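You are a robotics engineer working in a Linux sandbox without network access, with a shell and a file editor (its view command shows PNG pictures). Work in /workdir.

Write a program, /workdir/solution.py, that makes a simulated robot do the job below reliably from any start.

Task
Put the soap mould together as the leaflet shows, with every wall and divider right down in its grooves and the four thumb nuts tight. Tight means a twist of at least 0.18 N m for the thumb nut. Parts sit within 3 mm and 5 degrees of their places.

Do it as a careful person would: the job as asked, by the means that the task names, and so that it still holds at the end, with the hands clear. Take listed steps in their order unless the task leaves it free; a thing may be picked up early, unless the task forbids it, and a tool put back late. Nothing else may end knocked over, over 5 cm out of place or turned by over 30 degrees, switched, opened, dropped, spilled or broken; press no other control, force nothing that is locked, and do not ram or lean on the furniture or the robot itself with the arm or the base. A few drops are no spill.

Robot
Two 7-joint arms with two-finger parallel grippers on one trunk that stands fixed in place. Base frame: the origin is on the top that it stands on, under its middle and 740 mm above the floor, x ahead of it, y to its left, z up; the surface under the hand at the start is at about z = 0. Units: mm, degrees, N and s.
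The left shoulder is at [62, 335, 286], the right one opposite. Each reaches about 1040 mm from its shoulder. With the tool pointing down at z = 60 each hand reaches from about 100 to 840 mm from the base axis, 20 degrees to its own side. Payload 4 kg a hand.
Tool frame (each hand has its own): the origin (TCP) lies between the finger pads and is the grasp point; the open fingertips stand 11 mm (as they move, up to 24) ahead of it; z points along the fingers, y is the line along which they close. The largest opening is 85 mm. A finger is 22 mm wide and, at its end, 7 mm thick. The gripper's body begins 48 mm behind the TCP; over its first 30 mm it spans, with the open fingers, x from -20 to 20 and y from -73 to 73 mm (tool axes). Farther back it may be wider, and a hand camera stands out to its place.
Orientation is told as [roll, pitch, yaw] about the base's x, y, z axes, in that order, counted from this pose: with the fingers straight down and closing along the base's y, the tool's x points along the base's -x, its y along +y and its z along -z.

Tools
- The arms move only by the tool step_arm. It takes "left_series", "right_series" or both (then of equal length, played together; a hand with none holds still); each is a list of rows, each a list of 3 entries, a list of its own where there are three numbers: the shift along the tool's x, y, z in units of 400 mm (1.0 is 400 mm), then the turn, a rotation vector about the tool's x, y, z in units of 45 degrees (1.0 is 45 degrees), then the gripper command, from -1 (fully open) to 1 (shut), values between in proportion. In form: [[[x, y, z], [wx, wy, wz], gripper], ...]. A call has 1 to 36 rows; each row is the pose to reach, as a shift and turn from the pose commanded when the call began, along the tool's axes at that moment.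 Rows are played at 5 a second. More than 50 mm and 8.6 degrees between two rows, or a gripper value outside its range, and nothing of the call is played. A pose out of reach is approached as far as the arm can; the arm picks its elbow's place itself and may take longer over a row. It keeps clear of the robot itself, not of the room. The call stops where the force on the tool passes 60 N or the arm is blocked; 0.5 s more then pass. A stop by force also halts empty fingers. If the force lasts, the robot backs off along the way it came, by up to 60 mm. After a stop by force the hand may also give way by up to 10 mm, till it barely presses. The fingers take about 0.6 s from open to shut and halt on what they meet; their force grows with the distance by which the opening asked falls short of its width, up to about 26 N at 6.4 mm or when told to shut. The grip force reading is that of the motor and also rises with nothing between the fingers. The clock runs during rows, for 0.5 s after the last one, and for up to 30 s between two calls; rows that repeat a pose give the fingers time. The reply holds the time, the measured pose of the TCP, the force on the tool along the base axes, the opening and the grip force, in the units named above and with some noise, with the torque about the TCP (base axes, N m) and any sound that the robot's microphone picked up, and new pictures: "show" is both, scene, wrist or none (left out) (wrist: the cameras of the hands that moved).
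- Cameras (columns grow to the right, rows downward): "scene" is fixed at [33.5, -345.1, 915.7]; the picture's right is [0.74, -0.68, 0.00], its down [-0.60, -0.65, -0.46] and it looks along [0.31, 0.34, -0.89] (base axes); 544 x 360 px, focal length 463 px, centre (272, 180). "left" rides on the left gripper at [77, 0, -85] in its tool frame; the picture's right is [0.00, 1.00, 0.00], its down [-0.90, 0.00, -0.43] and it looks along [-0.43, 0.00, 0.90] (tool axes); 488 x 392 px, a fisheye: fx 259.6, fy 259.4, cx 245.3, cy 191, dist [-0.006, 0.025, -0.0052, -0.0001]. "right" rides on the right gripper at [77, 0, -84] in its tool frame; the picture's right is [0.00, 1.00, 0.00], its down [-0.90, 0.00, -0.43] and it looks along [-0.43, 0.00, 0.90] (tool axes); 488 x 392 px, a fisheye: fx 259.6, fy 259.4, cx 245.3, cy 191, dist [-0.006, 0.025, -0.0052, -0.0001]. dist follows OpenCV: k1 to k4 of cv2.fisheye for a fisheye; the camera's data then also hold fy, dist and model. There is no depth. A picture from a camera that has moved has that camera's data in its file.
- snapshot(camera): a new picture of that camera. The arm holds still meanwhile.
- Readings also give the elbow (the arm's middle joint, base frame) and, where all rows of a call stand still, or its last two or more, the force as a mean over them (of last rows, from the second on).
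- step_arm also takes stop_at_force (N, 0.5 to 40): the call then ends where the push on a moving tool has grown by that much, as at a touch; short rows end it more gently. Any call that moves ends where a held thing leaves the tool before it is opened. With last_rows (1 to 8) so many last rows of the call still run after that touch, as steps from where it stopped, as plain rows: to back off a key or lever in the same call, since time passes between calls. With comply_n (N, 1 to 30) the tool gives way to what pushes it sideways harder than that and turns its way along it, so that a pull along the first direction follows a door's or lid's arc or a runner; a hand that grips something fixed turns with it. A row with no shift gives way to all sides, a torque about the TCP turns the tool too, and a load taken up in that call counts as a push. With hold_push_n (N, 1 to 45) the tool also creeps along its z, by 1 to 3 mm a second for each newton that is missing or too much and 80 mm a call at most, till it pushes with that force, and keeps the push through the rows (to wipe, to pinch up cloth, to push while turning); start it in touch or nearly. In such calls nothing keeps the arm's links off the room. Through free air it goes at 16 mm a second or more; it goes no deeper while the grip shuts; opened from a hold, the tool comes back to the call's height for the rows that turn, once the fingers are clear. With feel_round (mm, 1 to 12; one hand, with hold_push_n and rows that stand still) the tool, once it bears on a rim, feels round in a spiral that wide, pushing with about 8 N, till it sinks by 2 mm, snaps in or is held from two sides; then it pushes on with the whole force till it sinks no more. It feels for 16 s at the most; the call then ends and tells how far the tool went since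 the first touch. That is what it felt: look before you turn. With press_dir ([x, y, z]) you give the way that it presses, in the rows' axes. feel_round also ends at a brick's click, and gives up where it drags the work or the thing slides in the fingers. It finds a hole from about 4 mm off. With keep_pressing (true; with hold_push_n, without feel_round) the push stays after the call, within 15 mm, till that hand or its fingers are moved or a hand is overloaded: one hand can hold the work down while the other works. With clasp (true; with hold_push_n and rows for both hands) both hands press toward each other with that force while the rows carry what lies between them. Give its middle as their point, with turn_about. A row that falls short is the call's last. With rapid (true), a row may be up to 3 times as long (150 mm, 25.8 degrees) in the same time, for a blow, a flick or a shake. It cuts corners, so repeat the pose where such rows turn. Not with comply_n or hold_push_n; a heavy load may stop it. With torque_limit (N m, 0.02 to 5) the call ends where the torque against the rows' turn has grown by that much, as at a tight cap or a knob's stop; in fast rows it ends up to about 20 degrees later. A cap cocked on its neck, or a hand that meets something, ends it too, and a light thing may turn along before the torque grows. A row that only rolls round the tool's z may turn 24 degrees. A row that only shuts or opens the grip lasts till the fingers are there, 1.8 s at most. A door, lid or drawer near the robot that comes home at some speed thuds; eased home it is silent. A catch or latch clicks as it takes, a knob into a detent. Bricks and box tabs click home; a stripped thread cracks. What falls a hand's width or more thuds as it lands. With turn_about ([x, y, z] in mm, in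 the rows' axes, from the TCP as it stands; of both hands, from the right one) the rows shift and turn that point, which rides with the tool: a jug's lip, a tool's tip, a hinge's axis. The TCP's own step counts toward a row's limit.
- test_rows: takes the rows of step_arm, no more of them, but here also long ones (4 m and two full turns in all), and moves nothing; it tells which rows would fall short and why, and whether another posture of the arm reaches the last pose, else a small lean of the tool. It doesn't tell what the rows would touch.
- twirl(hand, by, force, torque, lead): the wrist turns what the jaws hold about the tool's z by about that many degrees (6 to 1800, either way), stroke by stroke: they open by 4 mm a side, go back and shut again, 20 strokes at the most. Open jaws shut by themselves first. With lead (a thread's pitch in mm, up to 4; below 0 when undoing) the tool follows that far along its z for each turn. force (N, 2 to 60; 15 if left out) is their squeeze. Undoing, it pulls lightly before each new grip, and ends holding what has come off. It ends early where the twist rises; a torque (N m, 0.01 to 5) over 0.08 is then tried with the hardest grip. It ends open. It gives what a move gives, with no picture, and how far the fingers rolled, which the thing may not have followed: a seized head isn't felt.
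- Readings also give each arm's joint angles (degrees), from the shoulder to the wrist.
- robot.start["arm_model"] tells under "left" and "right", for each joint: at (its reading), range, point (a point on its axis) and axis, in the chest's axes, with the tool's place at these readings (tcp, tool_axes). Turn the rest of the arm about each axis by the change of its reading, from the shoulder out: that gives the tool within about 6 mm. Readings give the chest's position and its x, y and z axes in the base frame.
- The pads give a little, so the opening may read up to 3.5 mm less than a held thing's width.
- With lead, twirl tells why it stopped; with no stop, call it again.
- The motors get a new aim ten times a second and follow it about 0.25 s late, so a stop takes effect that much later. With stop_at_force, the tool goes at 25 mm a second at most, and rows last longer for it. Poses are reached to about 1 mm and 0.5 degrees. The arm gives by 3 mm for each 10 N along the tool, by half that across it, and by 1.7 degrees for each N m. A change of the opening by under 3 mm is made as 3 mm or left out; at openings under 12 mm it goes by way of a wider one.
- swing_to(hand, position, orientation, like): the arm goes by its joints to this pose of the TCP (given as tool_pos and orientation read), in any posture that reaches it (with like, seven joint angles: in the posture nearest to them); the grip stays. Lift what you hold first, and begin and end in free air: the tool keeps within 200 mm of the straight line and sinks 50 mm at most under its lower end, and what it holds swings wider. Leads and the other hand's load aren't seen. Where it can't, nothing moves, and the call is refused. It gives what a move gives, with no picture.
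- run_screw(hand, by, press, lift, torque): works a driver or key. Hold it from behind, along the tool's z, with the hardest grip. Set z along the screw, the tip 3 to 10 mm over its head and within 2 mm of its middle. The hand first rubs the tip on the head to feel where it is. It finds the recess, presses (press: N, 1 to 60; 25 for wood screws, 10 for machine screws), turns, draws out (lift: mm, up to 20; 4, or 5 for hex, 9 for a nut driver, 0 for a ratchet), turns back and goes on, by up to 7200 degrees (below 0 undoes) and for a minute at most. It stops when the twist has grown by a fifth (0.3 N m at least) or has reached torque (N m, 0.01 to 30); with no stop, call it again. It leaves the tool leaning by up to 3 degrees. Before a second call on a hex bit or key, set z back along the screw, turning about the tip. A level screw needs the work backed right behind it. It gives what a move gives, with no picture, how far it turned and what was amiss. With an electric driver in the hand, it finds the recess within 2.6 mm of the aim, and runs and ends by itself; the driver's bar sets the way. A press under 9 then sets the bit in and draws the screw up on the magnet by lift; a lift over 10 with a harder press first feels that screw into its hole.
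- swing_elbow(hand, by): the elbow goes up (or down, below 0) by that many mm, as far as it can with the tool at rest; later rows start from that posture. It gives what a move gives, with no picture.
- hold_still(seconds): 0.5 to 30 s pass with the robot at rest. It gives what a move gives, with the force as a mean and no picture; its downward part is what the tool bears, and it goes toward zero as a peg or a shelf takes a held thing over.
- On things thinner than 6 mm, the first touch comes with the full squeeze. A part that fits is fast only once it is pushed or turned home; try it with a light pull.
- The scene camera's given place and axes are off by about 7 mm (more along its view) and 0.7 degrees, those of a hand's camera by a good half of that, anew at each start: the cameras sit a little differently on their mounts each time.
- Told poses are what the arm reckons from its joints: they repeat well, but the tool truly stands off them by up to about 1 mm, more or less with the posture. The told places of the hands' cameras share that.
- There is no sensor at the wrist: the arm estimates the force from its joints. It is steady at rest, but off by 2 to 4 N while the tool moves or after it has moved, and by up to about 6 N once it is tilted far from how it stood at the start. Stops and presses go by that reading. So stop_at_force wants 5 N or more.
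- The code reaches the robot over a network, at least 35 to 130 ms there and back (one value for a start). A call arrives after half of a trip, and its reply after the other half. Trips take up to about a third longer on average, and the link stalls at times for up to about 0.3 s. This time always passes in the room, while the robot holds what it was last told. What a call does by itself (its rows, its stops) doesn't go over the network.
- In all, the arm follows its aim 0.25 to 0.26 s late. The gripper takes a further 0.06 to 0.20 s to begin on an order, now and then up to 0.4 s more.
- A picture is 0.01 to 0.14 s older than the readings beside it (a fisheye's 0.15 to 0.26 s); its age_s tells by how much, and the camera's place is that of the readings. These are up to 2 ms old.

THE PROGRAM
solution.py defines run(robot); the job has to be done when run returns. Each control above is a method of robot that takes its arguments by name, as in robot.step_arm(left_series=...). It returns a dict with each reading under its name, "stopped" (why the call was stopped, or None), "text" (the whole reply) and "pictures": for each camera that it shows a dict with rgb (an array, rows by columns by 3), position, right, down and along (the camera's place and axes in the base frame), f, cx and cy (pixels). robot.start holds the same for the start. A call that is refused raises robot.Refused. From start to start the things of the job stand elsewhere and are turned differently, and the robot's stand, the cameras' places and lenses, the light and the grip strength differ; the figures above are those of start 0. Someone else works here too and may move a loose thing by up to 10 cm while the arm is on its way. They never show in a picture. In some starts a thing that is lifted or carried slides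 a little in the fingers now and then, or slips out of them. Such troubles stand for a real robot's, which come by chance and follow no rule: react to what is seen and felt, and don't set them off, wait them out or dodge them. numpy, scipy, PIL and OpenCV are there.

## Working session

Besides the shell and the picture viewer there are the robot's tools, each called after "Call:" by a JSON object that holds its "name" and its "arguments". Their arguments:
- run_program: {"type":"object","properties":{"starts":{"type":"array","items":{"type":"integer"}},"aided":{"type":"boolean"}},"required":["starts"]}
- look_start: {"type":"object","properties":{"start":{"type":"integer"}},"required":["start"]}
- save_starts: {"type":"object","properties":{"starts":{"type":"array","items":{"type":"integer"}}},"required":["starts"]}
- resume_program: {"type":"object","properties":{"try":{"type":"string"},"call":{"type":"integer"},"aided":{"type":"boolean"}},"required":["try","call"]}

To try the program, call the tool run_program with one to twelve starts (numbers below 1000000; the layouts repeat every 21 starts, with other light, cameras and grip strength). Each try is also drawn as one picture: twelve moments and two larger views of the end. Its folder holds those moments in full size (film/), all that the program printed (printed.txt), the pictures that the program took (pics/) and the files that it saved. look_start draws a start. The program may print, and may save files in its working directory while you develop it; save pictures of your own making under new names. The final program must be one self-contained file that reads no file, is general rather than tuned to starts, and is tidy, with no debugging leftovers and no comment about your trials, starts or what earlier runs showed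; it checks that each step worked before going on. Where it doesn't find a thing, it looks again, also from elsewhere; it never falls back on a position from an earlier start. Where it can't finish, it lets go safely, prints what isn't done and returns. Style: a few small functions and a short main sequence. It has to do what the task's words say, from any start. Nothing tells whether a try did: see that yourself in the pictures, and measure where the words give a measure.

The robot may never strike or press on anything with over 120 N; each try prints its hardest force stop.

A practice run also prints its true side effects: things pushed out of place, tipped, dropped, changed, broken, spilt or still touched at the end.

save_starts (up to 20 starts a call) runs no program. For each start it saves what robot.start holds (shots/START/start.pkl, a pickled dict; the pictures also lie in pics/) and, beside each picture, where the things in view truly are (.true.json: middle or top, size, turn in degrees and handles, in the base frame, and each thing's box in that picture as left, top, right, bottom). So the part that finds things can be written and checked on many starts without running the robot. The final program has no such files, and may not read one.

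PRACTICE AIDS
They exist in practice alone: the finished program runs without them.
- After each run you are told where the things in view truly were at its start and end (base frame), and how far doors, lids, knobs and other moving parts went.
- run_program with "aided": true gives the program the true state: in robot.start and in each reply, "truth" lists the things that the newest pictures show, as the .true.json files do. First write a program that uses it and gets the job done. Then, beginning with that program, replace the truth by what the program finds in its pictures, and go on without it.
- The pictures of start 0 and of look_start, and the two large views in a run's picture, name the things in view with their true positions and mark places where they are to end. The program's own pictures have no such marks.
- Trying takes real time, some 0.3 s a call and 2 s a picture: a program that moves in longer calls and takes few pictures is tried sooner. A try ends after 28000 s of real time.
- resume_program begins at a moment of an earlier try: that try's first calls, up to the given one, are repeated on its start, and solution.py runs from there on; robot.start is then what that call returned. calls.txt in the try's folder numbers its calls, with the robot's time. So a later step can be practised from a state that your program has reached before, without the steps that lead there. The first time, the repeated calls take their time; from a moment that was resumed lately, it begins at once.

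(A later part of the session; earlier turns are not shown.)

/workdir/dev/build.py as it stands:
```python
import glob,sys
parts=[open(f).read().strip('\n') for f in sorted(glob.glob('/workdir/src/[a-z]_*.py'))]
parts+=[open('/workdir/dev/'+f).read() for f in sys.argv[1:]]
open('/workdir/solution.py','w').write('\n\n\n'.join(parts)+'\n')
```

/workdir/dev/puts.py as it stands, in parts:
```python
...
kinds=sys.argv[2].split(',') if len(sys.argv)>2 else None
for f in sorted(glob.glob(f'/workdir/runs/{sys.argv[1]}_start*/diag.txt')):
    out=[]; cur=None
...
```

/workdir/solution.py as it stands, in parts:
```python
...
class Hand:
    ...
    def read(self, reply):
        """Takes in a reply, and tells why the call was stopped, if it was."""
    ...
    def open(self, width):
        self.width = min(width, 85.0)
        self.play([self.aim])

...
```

```bash
cd /workdir && python3 dev/build.py log.py && python3 -c "import ast;ast.parse(open('solution.py').read())"
```

```text
(no output)
```

Call:
{"name": "run_program", "arguments": {"starts": [0,1,3,7], "aided": true}}

```text
start 0: the program ran to its end; ended at 2028 s after 731 calls; force stops 0; side effects: none; picture: runs/016_start0/film.png
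truly, at the start (base frame, mm): mould base middle [405.0, 139.0, 53.0], turned -89.0 degrees; long wall middle [372.0, 369.0, 34.0], turned 1.0 degrees; end wall middle [301.0, -152.0, 34.0], turned -179.0 degrees; clamp bar middle [360.0, -259.0, 25.0], turned -89.0 degrees; long wall middle [373.0, 315.0, 34.0], turned 1.0 degrees; end wall middle [457.0, -150.0, 34.0], turned 1.0 degrees; clamp bar middle [361.0, -313.0, 25.0], turned -89.0 degrees; long divider middle [371.0, 424.0, 30.0], turned 1.0 degrees; short divider middle [306.0, -207.0, 30.0], turned 1.0 degrees; short divider middle [454.0, -205.0, 30.0], turned 1.0 degrees; short divider middle [340.0, 478.0, 30.0], turned 1.0 degrees; thumb nut middle [208.0, 270.0, 13.0], turned 98.0 degrees; thumb nut middle [249.0, 177.0, 17.0], turned -89.0 degrees; thumb nut middle [255.0, 129.0, 17.0], turned 116.0 degrees; thumb nut middle [251.0, 47.0, 17.0], turned -89.0 degrees; mould leaflet middle [649.0, 119.0, 133.0], turned -91.0 degrees
truly, at the end (base frame, mm): mould base middle [405.0, 140.0, 53.0], turned -89.0 degrees; long wall middle [334.0, 138.0, 46.0], turned -89.0 degrees; end wall middle [404.0, 244.0, 46.0], turned -179.0 degrees; clamp bar middle [404.0, 244.0, 77.0], turned -89.0 degrees; long wall middle [477.0, 141.0, 46.0], turned 91.0 degrees; end wall middle [407.0, 35.0, 46.0], turned 1.0 degrees; clamp bar middle [407.0, 36.0, 77.0], turned 91.0 degrees; long divider middle [405.0, 140.0, 48.0], turned -89.0 degrees; short divider middle [405.0, 139.0, 48.0], turned 1.0 degrees; short divider middle [406.0, 90.0, 48.0], turned 1.0 degrees; short divider middle [404.0, 190.0, 48.0], turned 1.0 degrees; thumb nut middle [498.0, 245.0, 91.0], turned -147.0 degrees; thumb nut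 middle [310.0, 242.0, 91.0], turned -98.0 degrees; thumb nut middle [313.0, 34.0, 91.0], turned -10.0 degrees; thumb nut middle [501.0, 37.0, 91.0], turned -118.0 degrees; blue t-shirt middle [161.0, 672.0, 37.0], its own corners (two of the hem, then the upper outer ends) [[143.0, 630.0, 8.0], [148.0, 696.0, 7.0], [143.0, 763.0, 7.0], [204.0, 617.0, 7.0]], the middle of its top edge [171.0, 711.0, 42.0], 20% lying open
Setback: a end wall slipped out of the fingers
Setback: the long divider did not go in
Setback: the long divider did not go in
Setback: a clamp bar slipped out of the fingers
Setback: the clamp bar is not where it was
Setback: the fingers did not get round the thumb nut
The mould is together and its nuts are tight.

start 1: the program ran to its end; ended at 1756 s after 635 calls; force stops 0; side effects: none; picture: runs/016_start1/film.png
truly, at the start (base frame, mm): mould base middle [410.0, 140.0, 53.0], turned -90.0 degrees; long wall middle [380.0, 370.0, 34.0], turned 0.0 degrees; end wall middle [302.0, -150.0, 34.0], turned -180.0 degrees; clamp bar middle [360.0, -258.0, 25.0], turned -90.0 degrees; long wall middle [380.0, 316.0, 34.0], turned 0.0 degrees; end wall middle [458.0, -150.0, 34.0], turned 0.0 degrees; clamp bar middle [360.0, -312.0, 25.0], turned -90.0 degrees; long divider middle [380.0, 425.0, 30.0], turned 0.0 degrees; short divider middle [306.0, -205.0, 30.0], turned 0.0 degrees; short divider middle [454.0, -205.0, 30.0], turned 0.0 degrees; short divider middle [350.0, 480.0, 30.0], turned 0.0 degrees; thumb nut middle [255.0, 245.0, 17.0], turned -90.0 degrees; thumb nut middle [265.0, 188.0, 17.0], turned 88.0 degrees; thumb nut middle [255.0, 115.0, 17.0], turned -90.0 degrees; thumb nut middle [255.0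, 50.0, 17.0], turned -90.0 degrees; mould leaflet middle [643.0, 125.0, 133.0], turned -90.0 degrees
truly, at the end (base frame, mm): mould base middle [411.0, 141.0, 53.0], turned -90.0 degrees; long wall middle [482.0, 141.0, 46.0], turned 90.0 degrees; end wall middle [412.0, 245.0, 46.0], turned 180.0 degrees; clamp bar middle [411.0, 245.0, 77.0], turned -90.0 degrees; long wall middle [340.0, 141.0, 46.0], turned -90.0 degrees; end wall middle [411.0, 37.0, 46.0], turned 0.0 degrees; clamp bar middle [411.0, 37.0, 77.0], turned -90.0 degrees; long divider middle [411.0, 141.0, 48.0], turned -90.0 degrees; short divider middle [411.0, 91.0, 48.0], turned 0.0 degrees; short divider middle [410.0, 141.0, 48.0], turned 0.0 degrees; short divider middle [411.0, 191.0, 48.0], turned 0.0 degrees; thumb nut middle [317.0, 245.0, 91.0], turned -100.0 degrees; thumb nut middle [316.0, 37.0, 91.0], turned -53.0 degrees; thumb nut middle [505.0, 244.0, 91.0], turned -178.0 degrees; thumb nut middle [504.0, 36.0, 91.0], turned -116.0 degrees; blue t-shirt middle [160.0, 672.0, 37.0], its own corners (two of the hem, then the upper outer ends) [[142.0, 630.0, 8.0], [147.0, 696.0, 7.0], [143.0, 763.0, 7.0], [204.0, 617.0, 7.0]], the middle of its top edge [171.0, 711.0, 42.0], 20% lying open
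Setback: a long wall does not stay upright
The mould is together and its nuts are tight.

start 3: the program ran to its end; ended at 1775 s after 641 calls; force stops 0; side effects: none; picture: runs/016_start3/film.png
truly, at the start (base frame, mm): mould base middle [310.0, 140.0, 53.0], turned -90.0 degrees; long wall middle [280.0, 370.0, 34.0], turned 0.0 degrees; end wall middle [202.0, -150.0, 34.0], turned 180.0 degrees; clamp bar middle [260.0, -258.0, 25.0], turned -90.0 degrees; long wall middle [280.0, 316.0, 34.0], turned 0.0 degrees; end wall middle [358.0, -150.0, 34.0], turned 0.0 degrees; clamp bar middle [260.0, -312.0, 25.0], turned -90.0 degrees; long divider middle [280.0, 425.0, 30.0], turned 0.0 degrees; short divider middle [206.0, -205.0, 30.0], turned 0.0 degrees; short divider middle [354.0, -205.0, 30.0], turned 0.0 degrees; short divider middle [250.0, 480.0, 30.0], turned 0.0 degrees; thumb nut middle [121.0, 259.0, 12.0], turned 93.0 degrees; thumb nut middle [142.0, 208.0, 17.0], turned -108.0 degrees; thumb nut middle [121.0, 117.0, 12.0], turned 85.0 degrees; thumb nut middle [132.0, 57.0, 17.0], turned 22.0 degrees; mould leaflet middle [548.0, 163.0, 133.0], turned -90.0 degrees
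truly, at the end (base frame, mm): mould base middle [309.0, 141.0, 53.0], turned -90.0 degrees; long wall middle [238.0, 140.0, 46.0], turned -90.0 degrees; end wall middle [309.0, 245.0, 46.0], turned -180.0 degrees; clamp bar middle [310.0, 38.0, 77.0], turned -90.0 degrees; long wall middle [380.0, 141.0, 46.0], turned 90.0 degrees; end wall middle [310.0, 37.0, 46.0], turned 0.0 degrees; clamp bar middle [310.0, 246.0, 77.0], turned -90.0 degrees; long divider middle [309.0, 141.0, 48.0], turned -90.0 degrees; short divider middle [309.0, 141.0, 48.0], turned 0.0 degrees; short divider middle [309.0, 91.0, 48.0], turned 0.0 degrees; short divider middle [309.0, 190.0, 48.0], turned 0.0 degrees; thumb nut middle [403.0, 37.0, 91.0], turned 56.0 degrees; thumb nut middle [403.0, 245.0, 91.0], turned 96.0 degrees; thumb nut middle [215.0, 245.0, 91.0], turned 40.0 degrees; thumb nut middle [215.0, 37.0, 91.0], turned -5.0 degrees; mould leaflet middle [548.0, 163.0, 133.0], turned -90.0 degrees
Setback: the thumb nut is not where it was
The mould is together and its nuts are tight.

start 7: the program ran to its end; ended at 1868 s after 670 calls; force stops 0; side effects: none; picture: runs/016_start7/film.png
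truly, at the start (base frame, mm): mould base middle [403.0, 141.0, 53.0], turned -90.0 degrees; long wall middle [372.0, 371.0, 34.0], turned 0.0 degrees; end wall middle [297.0, -149.0, 34.0], turned -180.0 degrees; clamp bar middle [356.0, -257.0, 25.0], turned -90.0 degrees; long wall middle [372.0, 317.0, 34.0], turned 0.0 degrees; end wall middle [453.0, -148.0, 34.0], turned 0.0 degrees; clamp bar middle [356.0, -311.0, 25.0], turned -90.0 degrees; long divider middle [372.0, 426.0, 30.0], turned 0.0 degrees; short divider middle [302.0, -204.0, 30.0], turned 0.0 degrees; short divider middle [450.0, -203.0, 30.0], turned 0.0 degrees; short divider middle [341.0, 481.0, 30.0], turned 0.0 degrees; thumb nut middle [226.0, 245.0, 17.0], turned 124.0 degrees; thumb nut middle [248.0, 180.0, 17.0], turned -90.0 degrees; thumb nut middle [231.0, 111.0, 17.0], turned -177.0 degrees; thumb nut middle [249.0, 50.0, 17.0], turned -90.0 degrees; mould leaflet middle [645.0, 82.0, 133.0], turned -89.0 degrees
truly, at the end (base frame, mm): mould base middle [403.0, 142.0, 53.0], turned -90.0 degrees; long wall middle [475.0, 143.0, 46.0], turned 90.0 degrees; end wall middle [403.0, 246.0, 46.0], turned -180.0 degrees; clamp bar middle [404.0, 247.0, 77.0], turned -90.0 degrees; long wall middle [333.0, 142.0, 46.0], turned -90.0 degrees; end wall middle [404.0, 38.0, 46.0], turned 0.0 degrees; clamp bar middle [404.0, 39.0, 77.0], turned -90.0 degrees; long divider middle [403.0, 142.0, 48.0], turned -90.0 degrees; short divider middle [403.0, 143.0, 48.0], turned 0.0 degrees; short divider middle [404.0, 92.0, 48.0], turned 0.0 degrees; short divider middle [404.0, 192.0, 48.0], turned 0.0 degrees; thumb nut middle [309.0, 246.0, 91.0], turned 105.0 degrees; thumb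 nut middle [310.0, 38.0, 91.0], turned -122.0 degrees; thumb nut middle [498.0, 39.0, 91.0], turned 152.0 degrees; thumb nut middle [497.0, 247.0, 91.0], turned 168.0 degrees; blue t-shirt middle [161.0, 672.0, 37.0], its own corners (two of the hem, then the upper outer ends) [[143.0, 630.0, 8.0], [148.0, 696.0, 7.0], [143.0, 763.0, 7.0], [204.0, 617.0, 7.0]], the middle of its top edge [171.0, 711.0, 42.0], 20% lying open
Setback: a long wall does not stay upright
Setback: a clamp bar slipped out of the fingers
The mould is together and its nuts are tight.
```

View /workdir/runs/016_start1/film.png

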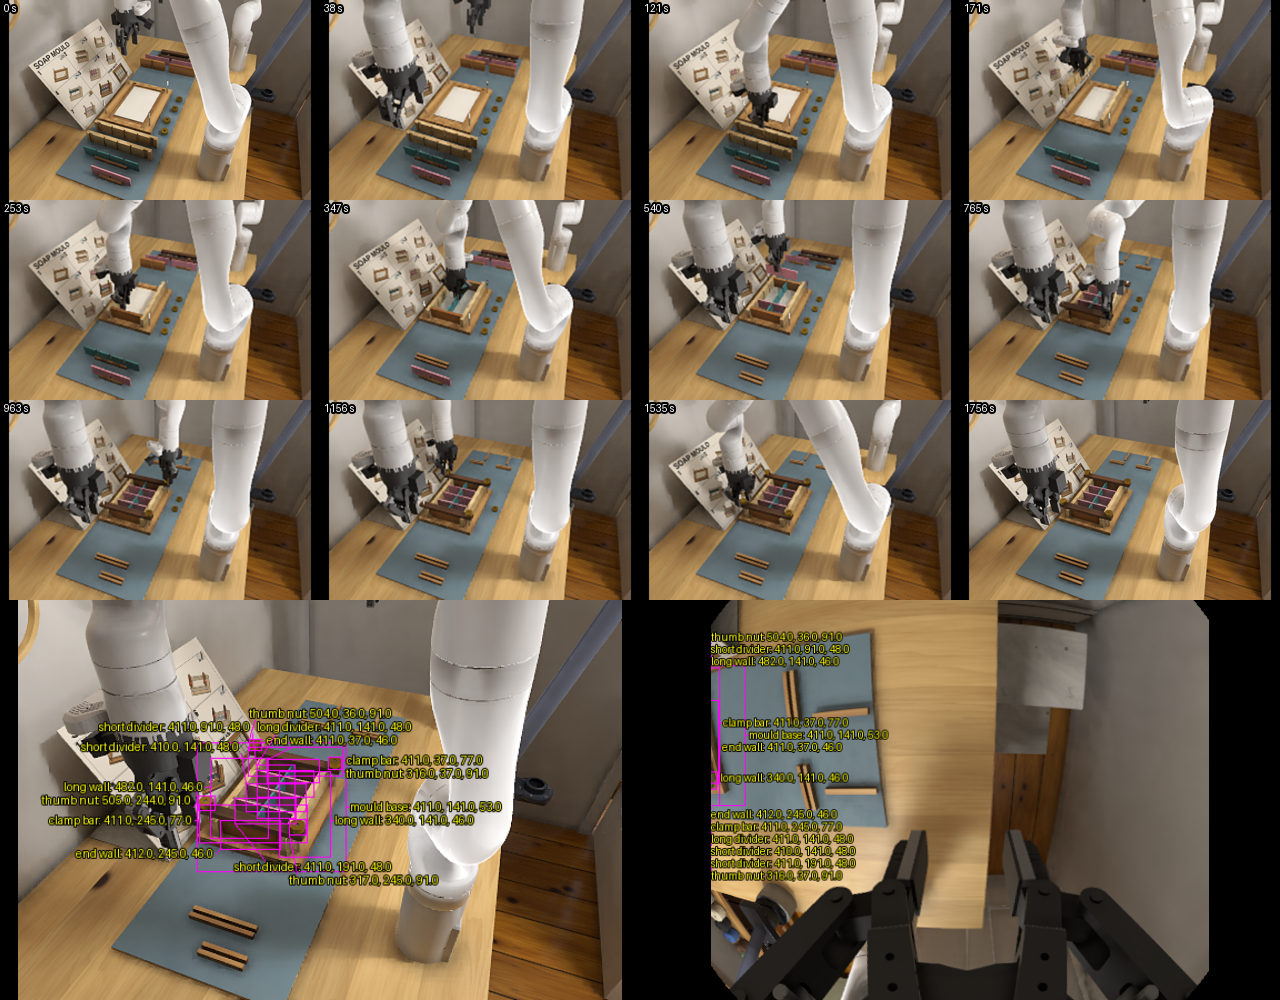

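```bash
cd /workdir; sed -i 's/-> press_down (\\S+)/-> press_down (\\S)/' dev/puts.py; python3 dev/puts.py 016 | cut -c1-520; grep -H -E " straighten|MISHAP" runs/016_*/diag.txt | sed -E 's/ +/ /g; s/runs\///; s/\/diag.txt//' | cut -c1-150
```

```text
0 LWl t13 t7 t7 F(-1,-1,-1) w6 z0 | LWl t0 w0 z0 | EWl t0 w0 z1 | EWr t5 t5 F(-1,-1,0) w5 z0 | LDl t27 t27 F(1,0,-1) w26 ! | LDl t27 t27 F(-1,3,0) w26 ! | LDl t-9 w1 z1 | SDr t0 w0 z2 | SDl t0 w0 z0 | SDr t0 w0 z1 | CBr t3 w0 z1 | CBr t0 w0 z1 | TNr t0 w1 z0 z0 z-5 | TNr t-1 w0 z0 z0 z-5 | TNr t-1 w0 z1 z2 z-4 | TNl t1 w1 z1 z0 z-5
1 LWl t0 w0 z0 | LWl t5 t4 F(0,0,0) w4 z0 | EWl t0 w0 z1 | EWl t6 t6 F(0,-1,-6) w0 z0 t32 PT z0 | LDl t0 w0 z2 | SDl t4 t3 w3 S t2 S t1 S t1 S t1 ! | SDl t-9 w0 S t1 z0 | SDr t4 w1 z1 | SDr t0 w0 z1[2,0] | CBr t1 w0 z1 | CBr t-1 w0 z-1 | TNr t-1 w0 z1 z1 z-4 | TNr t-1 w1 z0 z1 z-4 | TNr t0 w0 z1 z1 z-4 | TNl t-1 w0 z1 z0 z-4
3 LWl t0 w0 z1 | LWl t3 t3 F(-2,1,0) w3 z0 | EWl t6 t6 F(-1,-1,-6) w0 z1 | EWl t0 w0 z1 | LDl t0 w0 z0 | SDr t9 t2 w2 z1 | SDl t0 w0 z2 t23 t23 PT z1 | SDl t0 w0 z2 t22 PT z3 | CBl t0 w0 z1 | CBl t1 w1 z0 | TNr t0 w1 z2 z0 z-4 | TNr t0 w0 z1 z1 z-4 | TNr t3 w0 z1 z0 z-4 | TNr t2 w1 z0 z0 z-4
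7 LWl t0 w0 z0 | LWl t0 w0 z0 | EWl t2 t2 F(0,1,0) w2 z0 | EWl t5 t5 F(-2,0,0) w5 z0[2,0] | LDl t0 w0 z1 | SDl t0 w0 z-1 | SDr t4 t3 w3 S t2 S t1 S t2 S t1 ! | SDr t-8 t-8 w2 S t1 z2 PT z2 | SDr t-1 w0 z2 PT z0 | CBr t-1 w-1 z1 | CBr t0 w0 z0 | TNr t-2 w0 z1 z0 z-4 | TNr t-1 w0 z1 z1 z-4 | TNr t-1 w0 z1 z1 z-5 | TNl t-1 w0 z0 z0 z-4
016_start0: 132 269.7 MISHAP in pick a end wall slipped out of the fingers
016_start0: 196 401.8 MISHAP in put the long divider did not go in
016_start0: 209 437.7 MISHAP in put the long divider did not go in
016_start0: 346 674.6 MISHAP in pick a clamp bar slipped out of the fingers
016_start0: 359 695.5 MISHAP in relocate the clamp bar is not where it was
016_start0: 542 1262.3 MISHAP in grasp the fingers did not get round the thumb nut
016_start1: 213 396.8 straighten [-71. 0. 19. -90. 0.] TRUE d=[-5.6 0.1 1. ] dyaw -0 tilt 14
016_start1: 223 415.1 straighten [-71. 0. 19. -90. 0.] TRUE d=[-5.9 -0.2 1. ] dyaw 0 tilt 13
016_start1: 233 432.9 straighten [-71. 0. 19. -90. 0.] TRUE d=[-5.4 -0. 1. ] dyaw 0 tilt 12
016_start1: 243 450.6 straighten [-71. 0. 19. -90. 0.] TRUE d=[-5.4 -0.3 1. ] dyaw 0 tilt 12
016_start1: 249 462.1 MISHAP in misfit a long wall does not stay upright
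016_start1: 276 501.3 straighten [-71. 0. 19. -90. 0.] TRUE d=[-4.7 -0.4 1. ] dyaw 0 tilt 12
016_start3: 333 583.2 MISHAP in relocate the thumb nut is not where it was
016_start7: 230 453.6 straighten [-71. 0. 19. -90. 0.] TRUE d=[-5.2 -0.6 1. ] dyaw -1 tilt 14
016_start7: 240 473.0 straighten [-71. 0. 19. -90. 0.] TRUE d=[-4.4 -0.5 1. ] dyaw -1 tilt 13
016_start7: 250 492.2 straighten [-71. 0. 19. -90. 0.] TRUE d=[-4.4 0.6 1. ] dyaw -1 tilt 12
016_start7: 260 511.8 straighten [-71. 0. 19. -90. 0.] TRUE d=[-4.5 0.5 1. ] dyaw -1 tilt 12
016_start7: 266 524.8 MISHAP in misfit a long wall does not stay upright
016_start7: 294 568.7 straighten [-71. 0. 19. -90. 0.] TRUE d=[-3.9 0.3 1. ] dyaw -1 tilt 12
016_start7: 362 681.1 MISHAP in pick a clamp bar slipped out of the fingers
```

```bash
cd /workdir && ls && wc -l src/*.py && cat src/g_steps.py
```

```text
dev
pics
runs
shots
solution.py
src
src_015
start0
v
   77 src/a_geometry.py
  190 src/b_shapes.py
  310 src/c_vision.py
  139 src/d_hand.py
  185 src/e_bench.py
  138 src/f_plan.py
  322 src/g_steps.py
 1361 total
# ---------------------------------------------------------------- handling the parts

def inspect(bench, hand, pose):
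    """Two pictures of what the tool would hold at this pose. The hand ends a little way back from there."""
    hover, other = pose @ at(z=-HOVER), bench.other(hand)
    above = raised(at(z=25) @ hover, 140)
    sides = above @ np.array([at(y=45), at(y=-45)])
    gaps = clearance(gripper(hand.width).boxes, sides, [(gripper(other.opening), other.pose)])
    hand.approach(sides[(hand.strain(sides).clip(0, 20) - gaps.clip(0, 50)).argmin()])
    aside = hand.look()
    hand.move(above, hover)
    return [aside, hand.look()]


def grasp(hand, part, grip, width):
    """Goes in from a little way back and shuts the fingers on the part."""
    goal = part.pose @ grip
    hand.move(goal @ at(z=5 - HOVER))
    if hand.creep(goal, step=4, force=9) < 3:
        hand.open(0)
    if hand.width or abs(hand.opening - width) > (2.5 if width < 10 else 4):
        hand.open(width + ROOM)
        hand.move(goal @ at(z=-HOVER))
        raise Mishap(f"the fingers did not get round the {part.shape.name}")
    hand.part, hand.misses = part, 0
    hand.grip = grip @ twist(untwist(inv(goal) @ hand.pose) * [1, 0, 1, 0, 1, 0])


def pick(bench, part, slots):
    """Looks at the part from close by until the grip that was chosen still suits, and picks it up."""
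    seen_by = None
    for _ in range(5):
        hand, grip, width = choose_pick(bench, part, slots)
        hand.width = width + ROOM
        if hand is seen_by and norm(untwist(inv(hand.pose) @ part.pose @ grip @ at(z=-HOVER))) < 18:
            grasp(hand, part, grip, width)
            hand.lift(ENTRY[part.shape] / 2 + 10, step=8)
            hand.rise()
            return hand
        relocate(bench, part, inspect(bench, hand, part.pose @ grip))
        seen_by = hand
    raise Mishap(f"the {part.shape.name} does not show clearly")


def set_down(bench, hand):
    """Stands the held part on the board: upright or, a nut that is held nearly upside down, on its side."""
    part, pose = hand.part, choose_spot(bench, hand)
    hand.travel(at(z=25) @ pose)
    hand.creep(at(z=-3) @ pose, force=6)
    hand.let_go()
    part.fallen = True
    hand.move(at(z=10) @ hand.aim @ at(z=-30))
    hand.rise()
    return part


def hand_over(bench, giver, slots):
    """Passes the part to the other hand, which takes it in a better grip."""
    taker, part = bench.other(giver), giver.part
    meeting, grip, width = choose_meeting(bench, giver, slots)
    giver.travel(meeting)
    try:
        taker.width = width + ROOM + 6
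        views = inspect(bench, taker, part.pose @ grip)
        giver.open(0)
        part.pose, quality = refine(part.shape, part.pose, views, [(gripper(giver.opening), giver.pose)], (3, 3, 3, 5, 3, 5))
        if quality < 0.45:
            raise Mishap(f"the {part.shape.name} does not show clearly")
        grasp(taker, part, grip, width)
        giver.let_go()
    finally:
        idle = taker if giver.part else giver
        idle.move(idle.aim @ at(z=-70))
        idle.park()
    return taker


def measure_grip(hand, view):
    """Measures how the part sits in the fingers now. A plate, seen edge on, hardly shows how deep it sits."""
    shape, before = hand.part.shape, view.tool @ inv(hand.grip)
    thick = shape not in DIVIDERS
    pose, quality = refine(shape, before, [view], [], (hand.misses * thick, 0.7, 4 * thick, 0, 2 * hand.misses * thick, 0.5) if shape is not NUT else (hand.misses, 1, 4, 1, 3, 0))
    change = untwist(inv(before) @ pose)
    change[2] *= shape is NUT or hand.misses > 0 and quality > 0.6
    if quality > 0.5:
        hand.grip = inv(twist(change)) @ hand.grip


def lead_in(hand, home):
    """Dips one end of a plate into its groove, slides it to the groove's end and lowers the other end, which then has room."""
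    length, _, height = hand.part.shape.size
    ways = []
    for end in (1, -1):
        corner, slope = at(end * length / 2, 0, -height / 2), end * np.degrees(14 / length)
        stages = [(-3, 22, slope), (-3, -5, slope), (1.3, -5, slope), (1.3, -5, 0), (0, -5, 0)]
        ways.append([home @ at(end * x, 0, ENTRY[hand.part.shape] + z) @ corner @ turned(y=a) @ inv(corner) @ hand.grip for x, z, a in stages])
    start, dip, *slide = min(ways, key=lambda way: hand.strain(way[0]))
    hand.move(start)
    short = hand.creep(dip)
    hand.creep(*at(z=short) @ np.array(slide), step=1, force=15)


def work_in(hand, goal):
    """Lowers the held part to the goal, feeling round for the way in where it catches. Tells how far above the goal it ends."""
    shape, heights = hand.part.shape, [np.inf, np.inf]
    past_catches = 12 if shape in (*DIVIDERS, BAR) else 1.5
    for force in (7, 12):
        if heights[1] > 1.5:
            hand.creep(at(z=-6) @ goal, force=force)
            heights[1] = (hand.pose - goal)[2, 3]
    while past_catches < heights[-1] < heights[-2] - 1.5:
        hand.play([hand.aim] * 3, hold_push_n=8, feel_round=3 - (shape in DIVIDERS), press_dir=(-hand.pose[2, :3]).tolist())
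        heights.append((hand.pose - goal)[2, 3])
    return heights[-1]


def put(bench, hand, seat):
    """Lines the held part up over its seat, lowers it into the grooves or onto the rods, and lets go."""
    def above(height):
        return at(z=height) @ bench.mould.pose @ seat @ hand.grip

    shape, entry = hand.part.shape, ENTRY[hand.part.shape]
    for floor in (CARRY_Z, 0):
        hand.travel(raised(above(entry + 25), floor))
        view = hand.look()
        follow_mould(bench, [view], bench.solids(bench.mould))
        measure_grip(hand, view)
    if shape in WALLS + DIVIDERS:
        lead_in(hand, bench.mould.pose @ seat)
    else:
        hand.move(above(entry + 20))
    if work_in(hand, above(0)) > (4.5 if shape is NUT else 12):
        hand.misses += 1
        hand.move(above(entry + 20))
        raise Mishap(f"the {shape.name} did not go in")
    hand.part.fallen = True
    hand.let_go()
    hand.lift(45)


def straighten(bench, hand, seat):
    """Shuts the fingers on a long wall that leans, which stands it upright, and pushes it down."""
    poses = bench.mould.pose @ seat @ np.array([at(x, 0, 26, yaw) @ DOWN for x, yaw in product((25, -25), (0, 180))])
    pose, hand.width = poses[effort(hand, poses).argmin()], 48
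    hand.travel(at(z=45) @ pose)
    if hand.creep(pose, step=4, force=9) < 10:
        hand.open(0)
        hand.creep(at(z=-6) @ hand.aim, force=10)
        hand.let_go()
    hand.lift(45)


def misfit(bench, hand, part, seat):
    """How far the part is off its seat (shift and turn), as seen from above, once no long wall leans."""
    for _ in range(4):
        views = inspect(bench, hand, bench.mould.pose @ seat @ hand.grip)
        follow_mould(bench, views, [])
        if part.shape is NUT or (wall := leaning_wall(bench, views)) is None:
            break
        straighten(bench, hand, wall)
    else:
        raise Mishap("a long wall does not stay upright")
    home = bench.mould.pose @ seat
    spread = (1.5, 1, 4, 2, 2, 0) if part.shape is NUT else (1.5, 1, 4, 0, 150 / part.shape.size[0], 0.7)
    part.pose, quality = refine(part.shape, np.array([home, at(z=(part.pose - home)[2, 3]) @ home]), views, bench.solids(part), spread)
    if quality < 0.4:
        part.lost = True
        raise Mishap(f"the {part.shape.name} is not in its place")
    return untwist(inv(home) @ part.pose)


def press_down(hand, part, home):
    """Pushes the part's ends down in turn with the shut fingers, and tells whether both are felt to be right down."""
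    length, width, height = part.shape.size
    hand.open(0)
    ends, down = [(x, 0, height / 2) for x in (length / 3, -length / 3)], []
    for top, floor in 2 * sorted(zip(apply(part.pose, ends), apply(home, ends)[:, 2]), key=lambda end: -end[0][2]):
        if down[-2:] != [True, True]:
            pose = at(*top - apply(hand.aim, [0, 0, fingertips(0)])) @ hand.aim
            hand.move(raised(pose, hand.aim[2, 3]), at(z=10) @ pose)
            hand.creep(at(z=floor - top[2] - 6) @ pose, force=14)
            down.append(apply(hand.pose, [[x, 0, fingertips(0)] for x in (-11, 11)])[:, 2].min() < floor + 1.5)
            hand.move(at(z=25) @ pose)
    hand.width = width + ROOM
    return all(down[-2:])


def check_seated(bench, hand, part, seat):
    """Makes sure that the part is in its place and right down, pressing it down if it does not look so."""
    felt_down = False
    for presses_left in (2, 1, 0):
        off = misfit(bench, hand, part, seat)
        if norm(off[:2]) > 2.8 or abs(off[5]) > 3:
            raise Mishap(f"the {part.shape.name} is not in its place")
        if part.shape is NUT:
            if off[2] < 3.5 and norm(off[3:5]) < 10:
                return
            break
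        if felt_down or off[2] + abs(np.radians(off[4])) * part.shape.size[0] / 4 < 2:
            return
        felt_down = presses_left and press_down(hand, part, bench.mould.pose @ seat)
    raise Mishap(f"the {part.shape.name} is not right down")


def install(bench, shape, slots):
    """Puts one part of this shape into one of the slots."""
    hand = next((hand for hand in bench.hands if hand.part), None) or pick(bench, seek(bench, shape), slots)
    for _ in range(4):
        if hand.misses < 2 and (seat := choose_seat(bench, hand, slots)) is not None:
            break
        stands = shape is NUT or shape not in DIVIDERS and tilt(hand.grip @ DOWN) < 45
        hand = pick(bench, set_down(bench, hand), slots) if stands else hand_over(bench, hand, slots)
    else:
        raise Mishap(f"the {shape.name} is not held in a grip that suits")
    part = hand.part
    put(bench, hand, seat)
    check_seated(bench, hand, part, seat)
    part.seat = seat
    return part


def reach_nut(bench, nut):
    """Puts open fingers round a nut that is on its rod. Gives the hand, and how far the nut has gone down the thread."""
    poses = bench.mould.pose @ nut.seat @ NUT.twins @ nut_grip()
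    costs = [crowding(poses, 27, bench.solids(nut), effort(hand, poses) + abs(hand.roll(poses)) / 60) for hand in bench.hands]
    if not (best := best_in_reach(bench, bench.hands, poses, costs)):
        raise Mishap("no hand can get at the rod")
    hand, i = best
    hand.width, hand.grip = 27 + ROOM, NUT.twins[i] @ nut_grip()
    depth = np.clip(-misfit(bench, hand, nut, nut.seat)[2], 0, THREAD)
    if hand.creep(at(z=-depth) @ bench.mould.pose @ nut.seat @ hand.grip, step=4, force=9) > 3:
        raise Mishap("the fingers did not get round the thumb nut")
    return hand, depth


def twirl(hand, angle):
    """Turns the nut clockwise and the open hand back. Tells how far it went, and whether the nut resisted with the full torque."""
    start = hand.aim
    stopped = hand.read(hand.robot.twirl(hand=hand.side, by=angle, lead=PITCH, torque=TORQUE))
    rolled, back = hand.reply["fingers rolled"], at(*(hand.pose - start)[:3, 3]) @ start
    hand.unwind()
    hand.move(back)
    return rolled, "torque asked for" in str(stopped)


def start_nut(bench, shape, slots):
    """Puts a nut on a rod and runs it down to just short of the bar, which one nut alone would lever up."""
    nut = next((part for part in bench.parts if part.seat is not None and not part.lost), None) or install(bench, shape, slots)
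    hand, depth = reach_nut(bench, nut)
    left = 360 * (THREAD - 1 - depth * (depth > 2.5)) / PITCH
    for _ in range(6):
        if left > 90:
            rolled, tight = twirl(hand, min(left, 600))
            left = 0 if tight else left - rolled
    hand.lift(45)
    if misfit(bench, hand, nut, nut.seat)[2] > -THREAD / 2:
        raise Mishap("the thumb nut has not gone down its thread")
    return nut


def tighten(bench, nut):
    """Turns a nut until it resists with the full torque twice running, and checks that it is down on the bar."""
    hand, _ = reach_nut(bench, nut)
    tight = any(twirl(hand, 600)[1] and twirl(hand, 120)[1] for _ in range(5))
    hand.lift(45)
    if misfit(bench, hand, nut, nut.seat)[2] > 2.5 - THREAD or not tight:
        raise Mishap("the thumb nut is not tight")


# ---------------------------------------------------------------- the job

class Unfinished(Exception):
    """A step failed too often."""


def persist(bench, step, *arguments, tries=12):
    """Does a step, and after a mishap does it again."""
    for bench.setbacks in range(tries):
        try:
            for hand in bench.hands:
                hand.rise(CARRY_Z * bool(bench.setbacks))
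            return step(bench, *arguments)
        except (Mishap, bench.hands[0].robot.Refused) as trouble:
            print("Setback:", trouble)
    raise Unfinished


def clear_hands(bench):
    for hand in bench.hands:
        if hand.part:
            set_down(bench, hand)
    for hand in bench.hands:
        hand.park()


def assemble(bench, left, loose_nuts):
    """Works through the leaflet's steps, striking off what is done."""
    for shape, slots in left.items():
        while slots:
            part = persist(bench, start_nut if shape is NUT else install, shape, slots)
            bench.parts.remove(part)
            slots[:] = [slot for slot in slots if distance(slot, part.seat) > 20]
            if shape is NUT:
                loose_nuts.append(part)
            else:
                bench.mould.shape.take_in(shape, part.seat)
    while loose_nuts:
        persist(bench, tighten, loose_nuts[-1])
        loose_nuts.pop()


def run(robot):
    bench, left, loose_nuts = Bench(robot), {shape: list(slots) for shape, slots in STEPS}, []
    try:
        persist(bench, take_stock)
        assemble(bench, left, loose_nuts)
        print("The mould is together and its nuts are tight.")
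    except Unfinished:
        missing = [f"{len(slots)} x {shape.name}" for shape, slots in left.items() if slots]
        print("Not done. Still to fit:", ", ".join(missing) or "nothing", "- nuts still to tighten:", len(left[NUT]) + len(loose_nuts))
    with suppress(Unfinished):
        persist(bench, clear_hands, tries=4)
```

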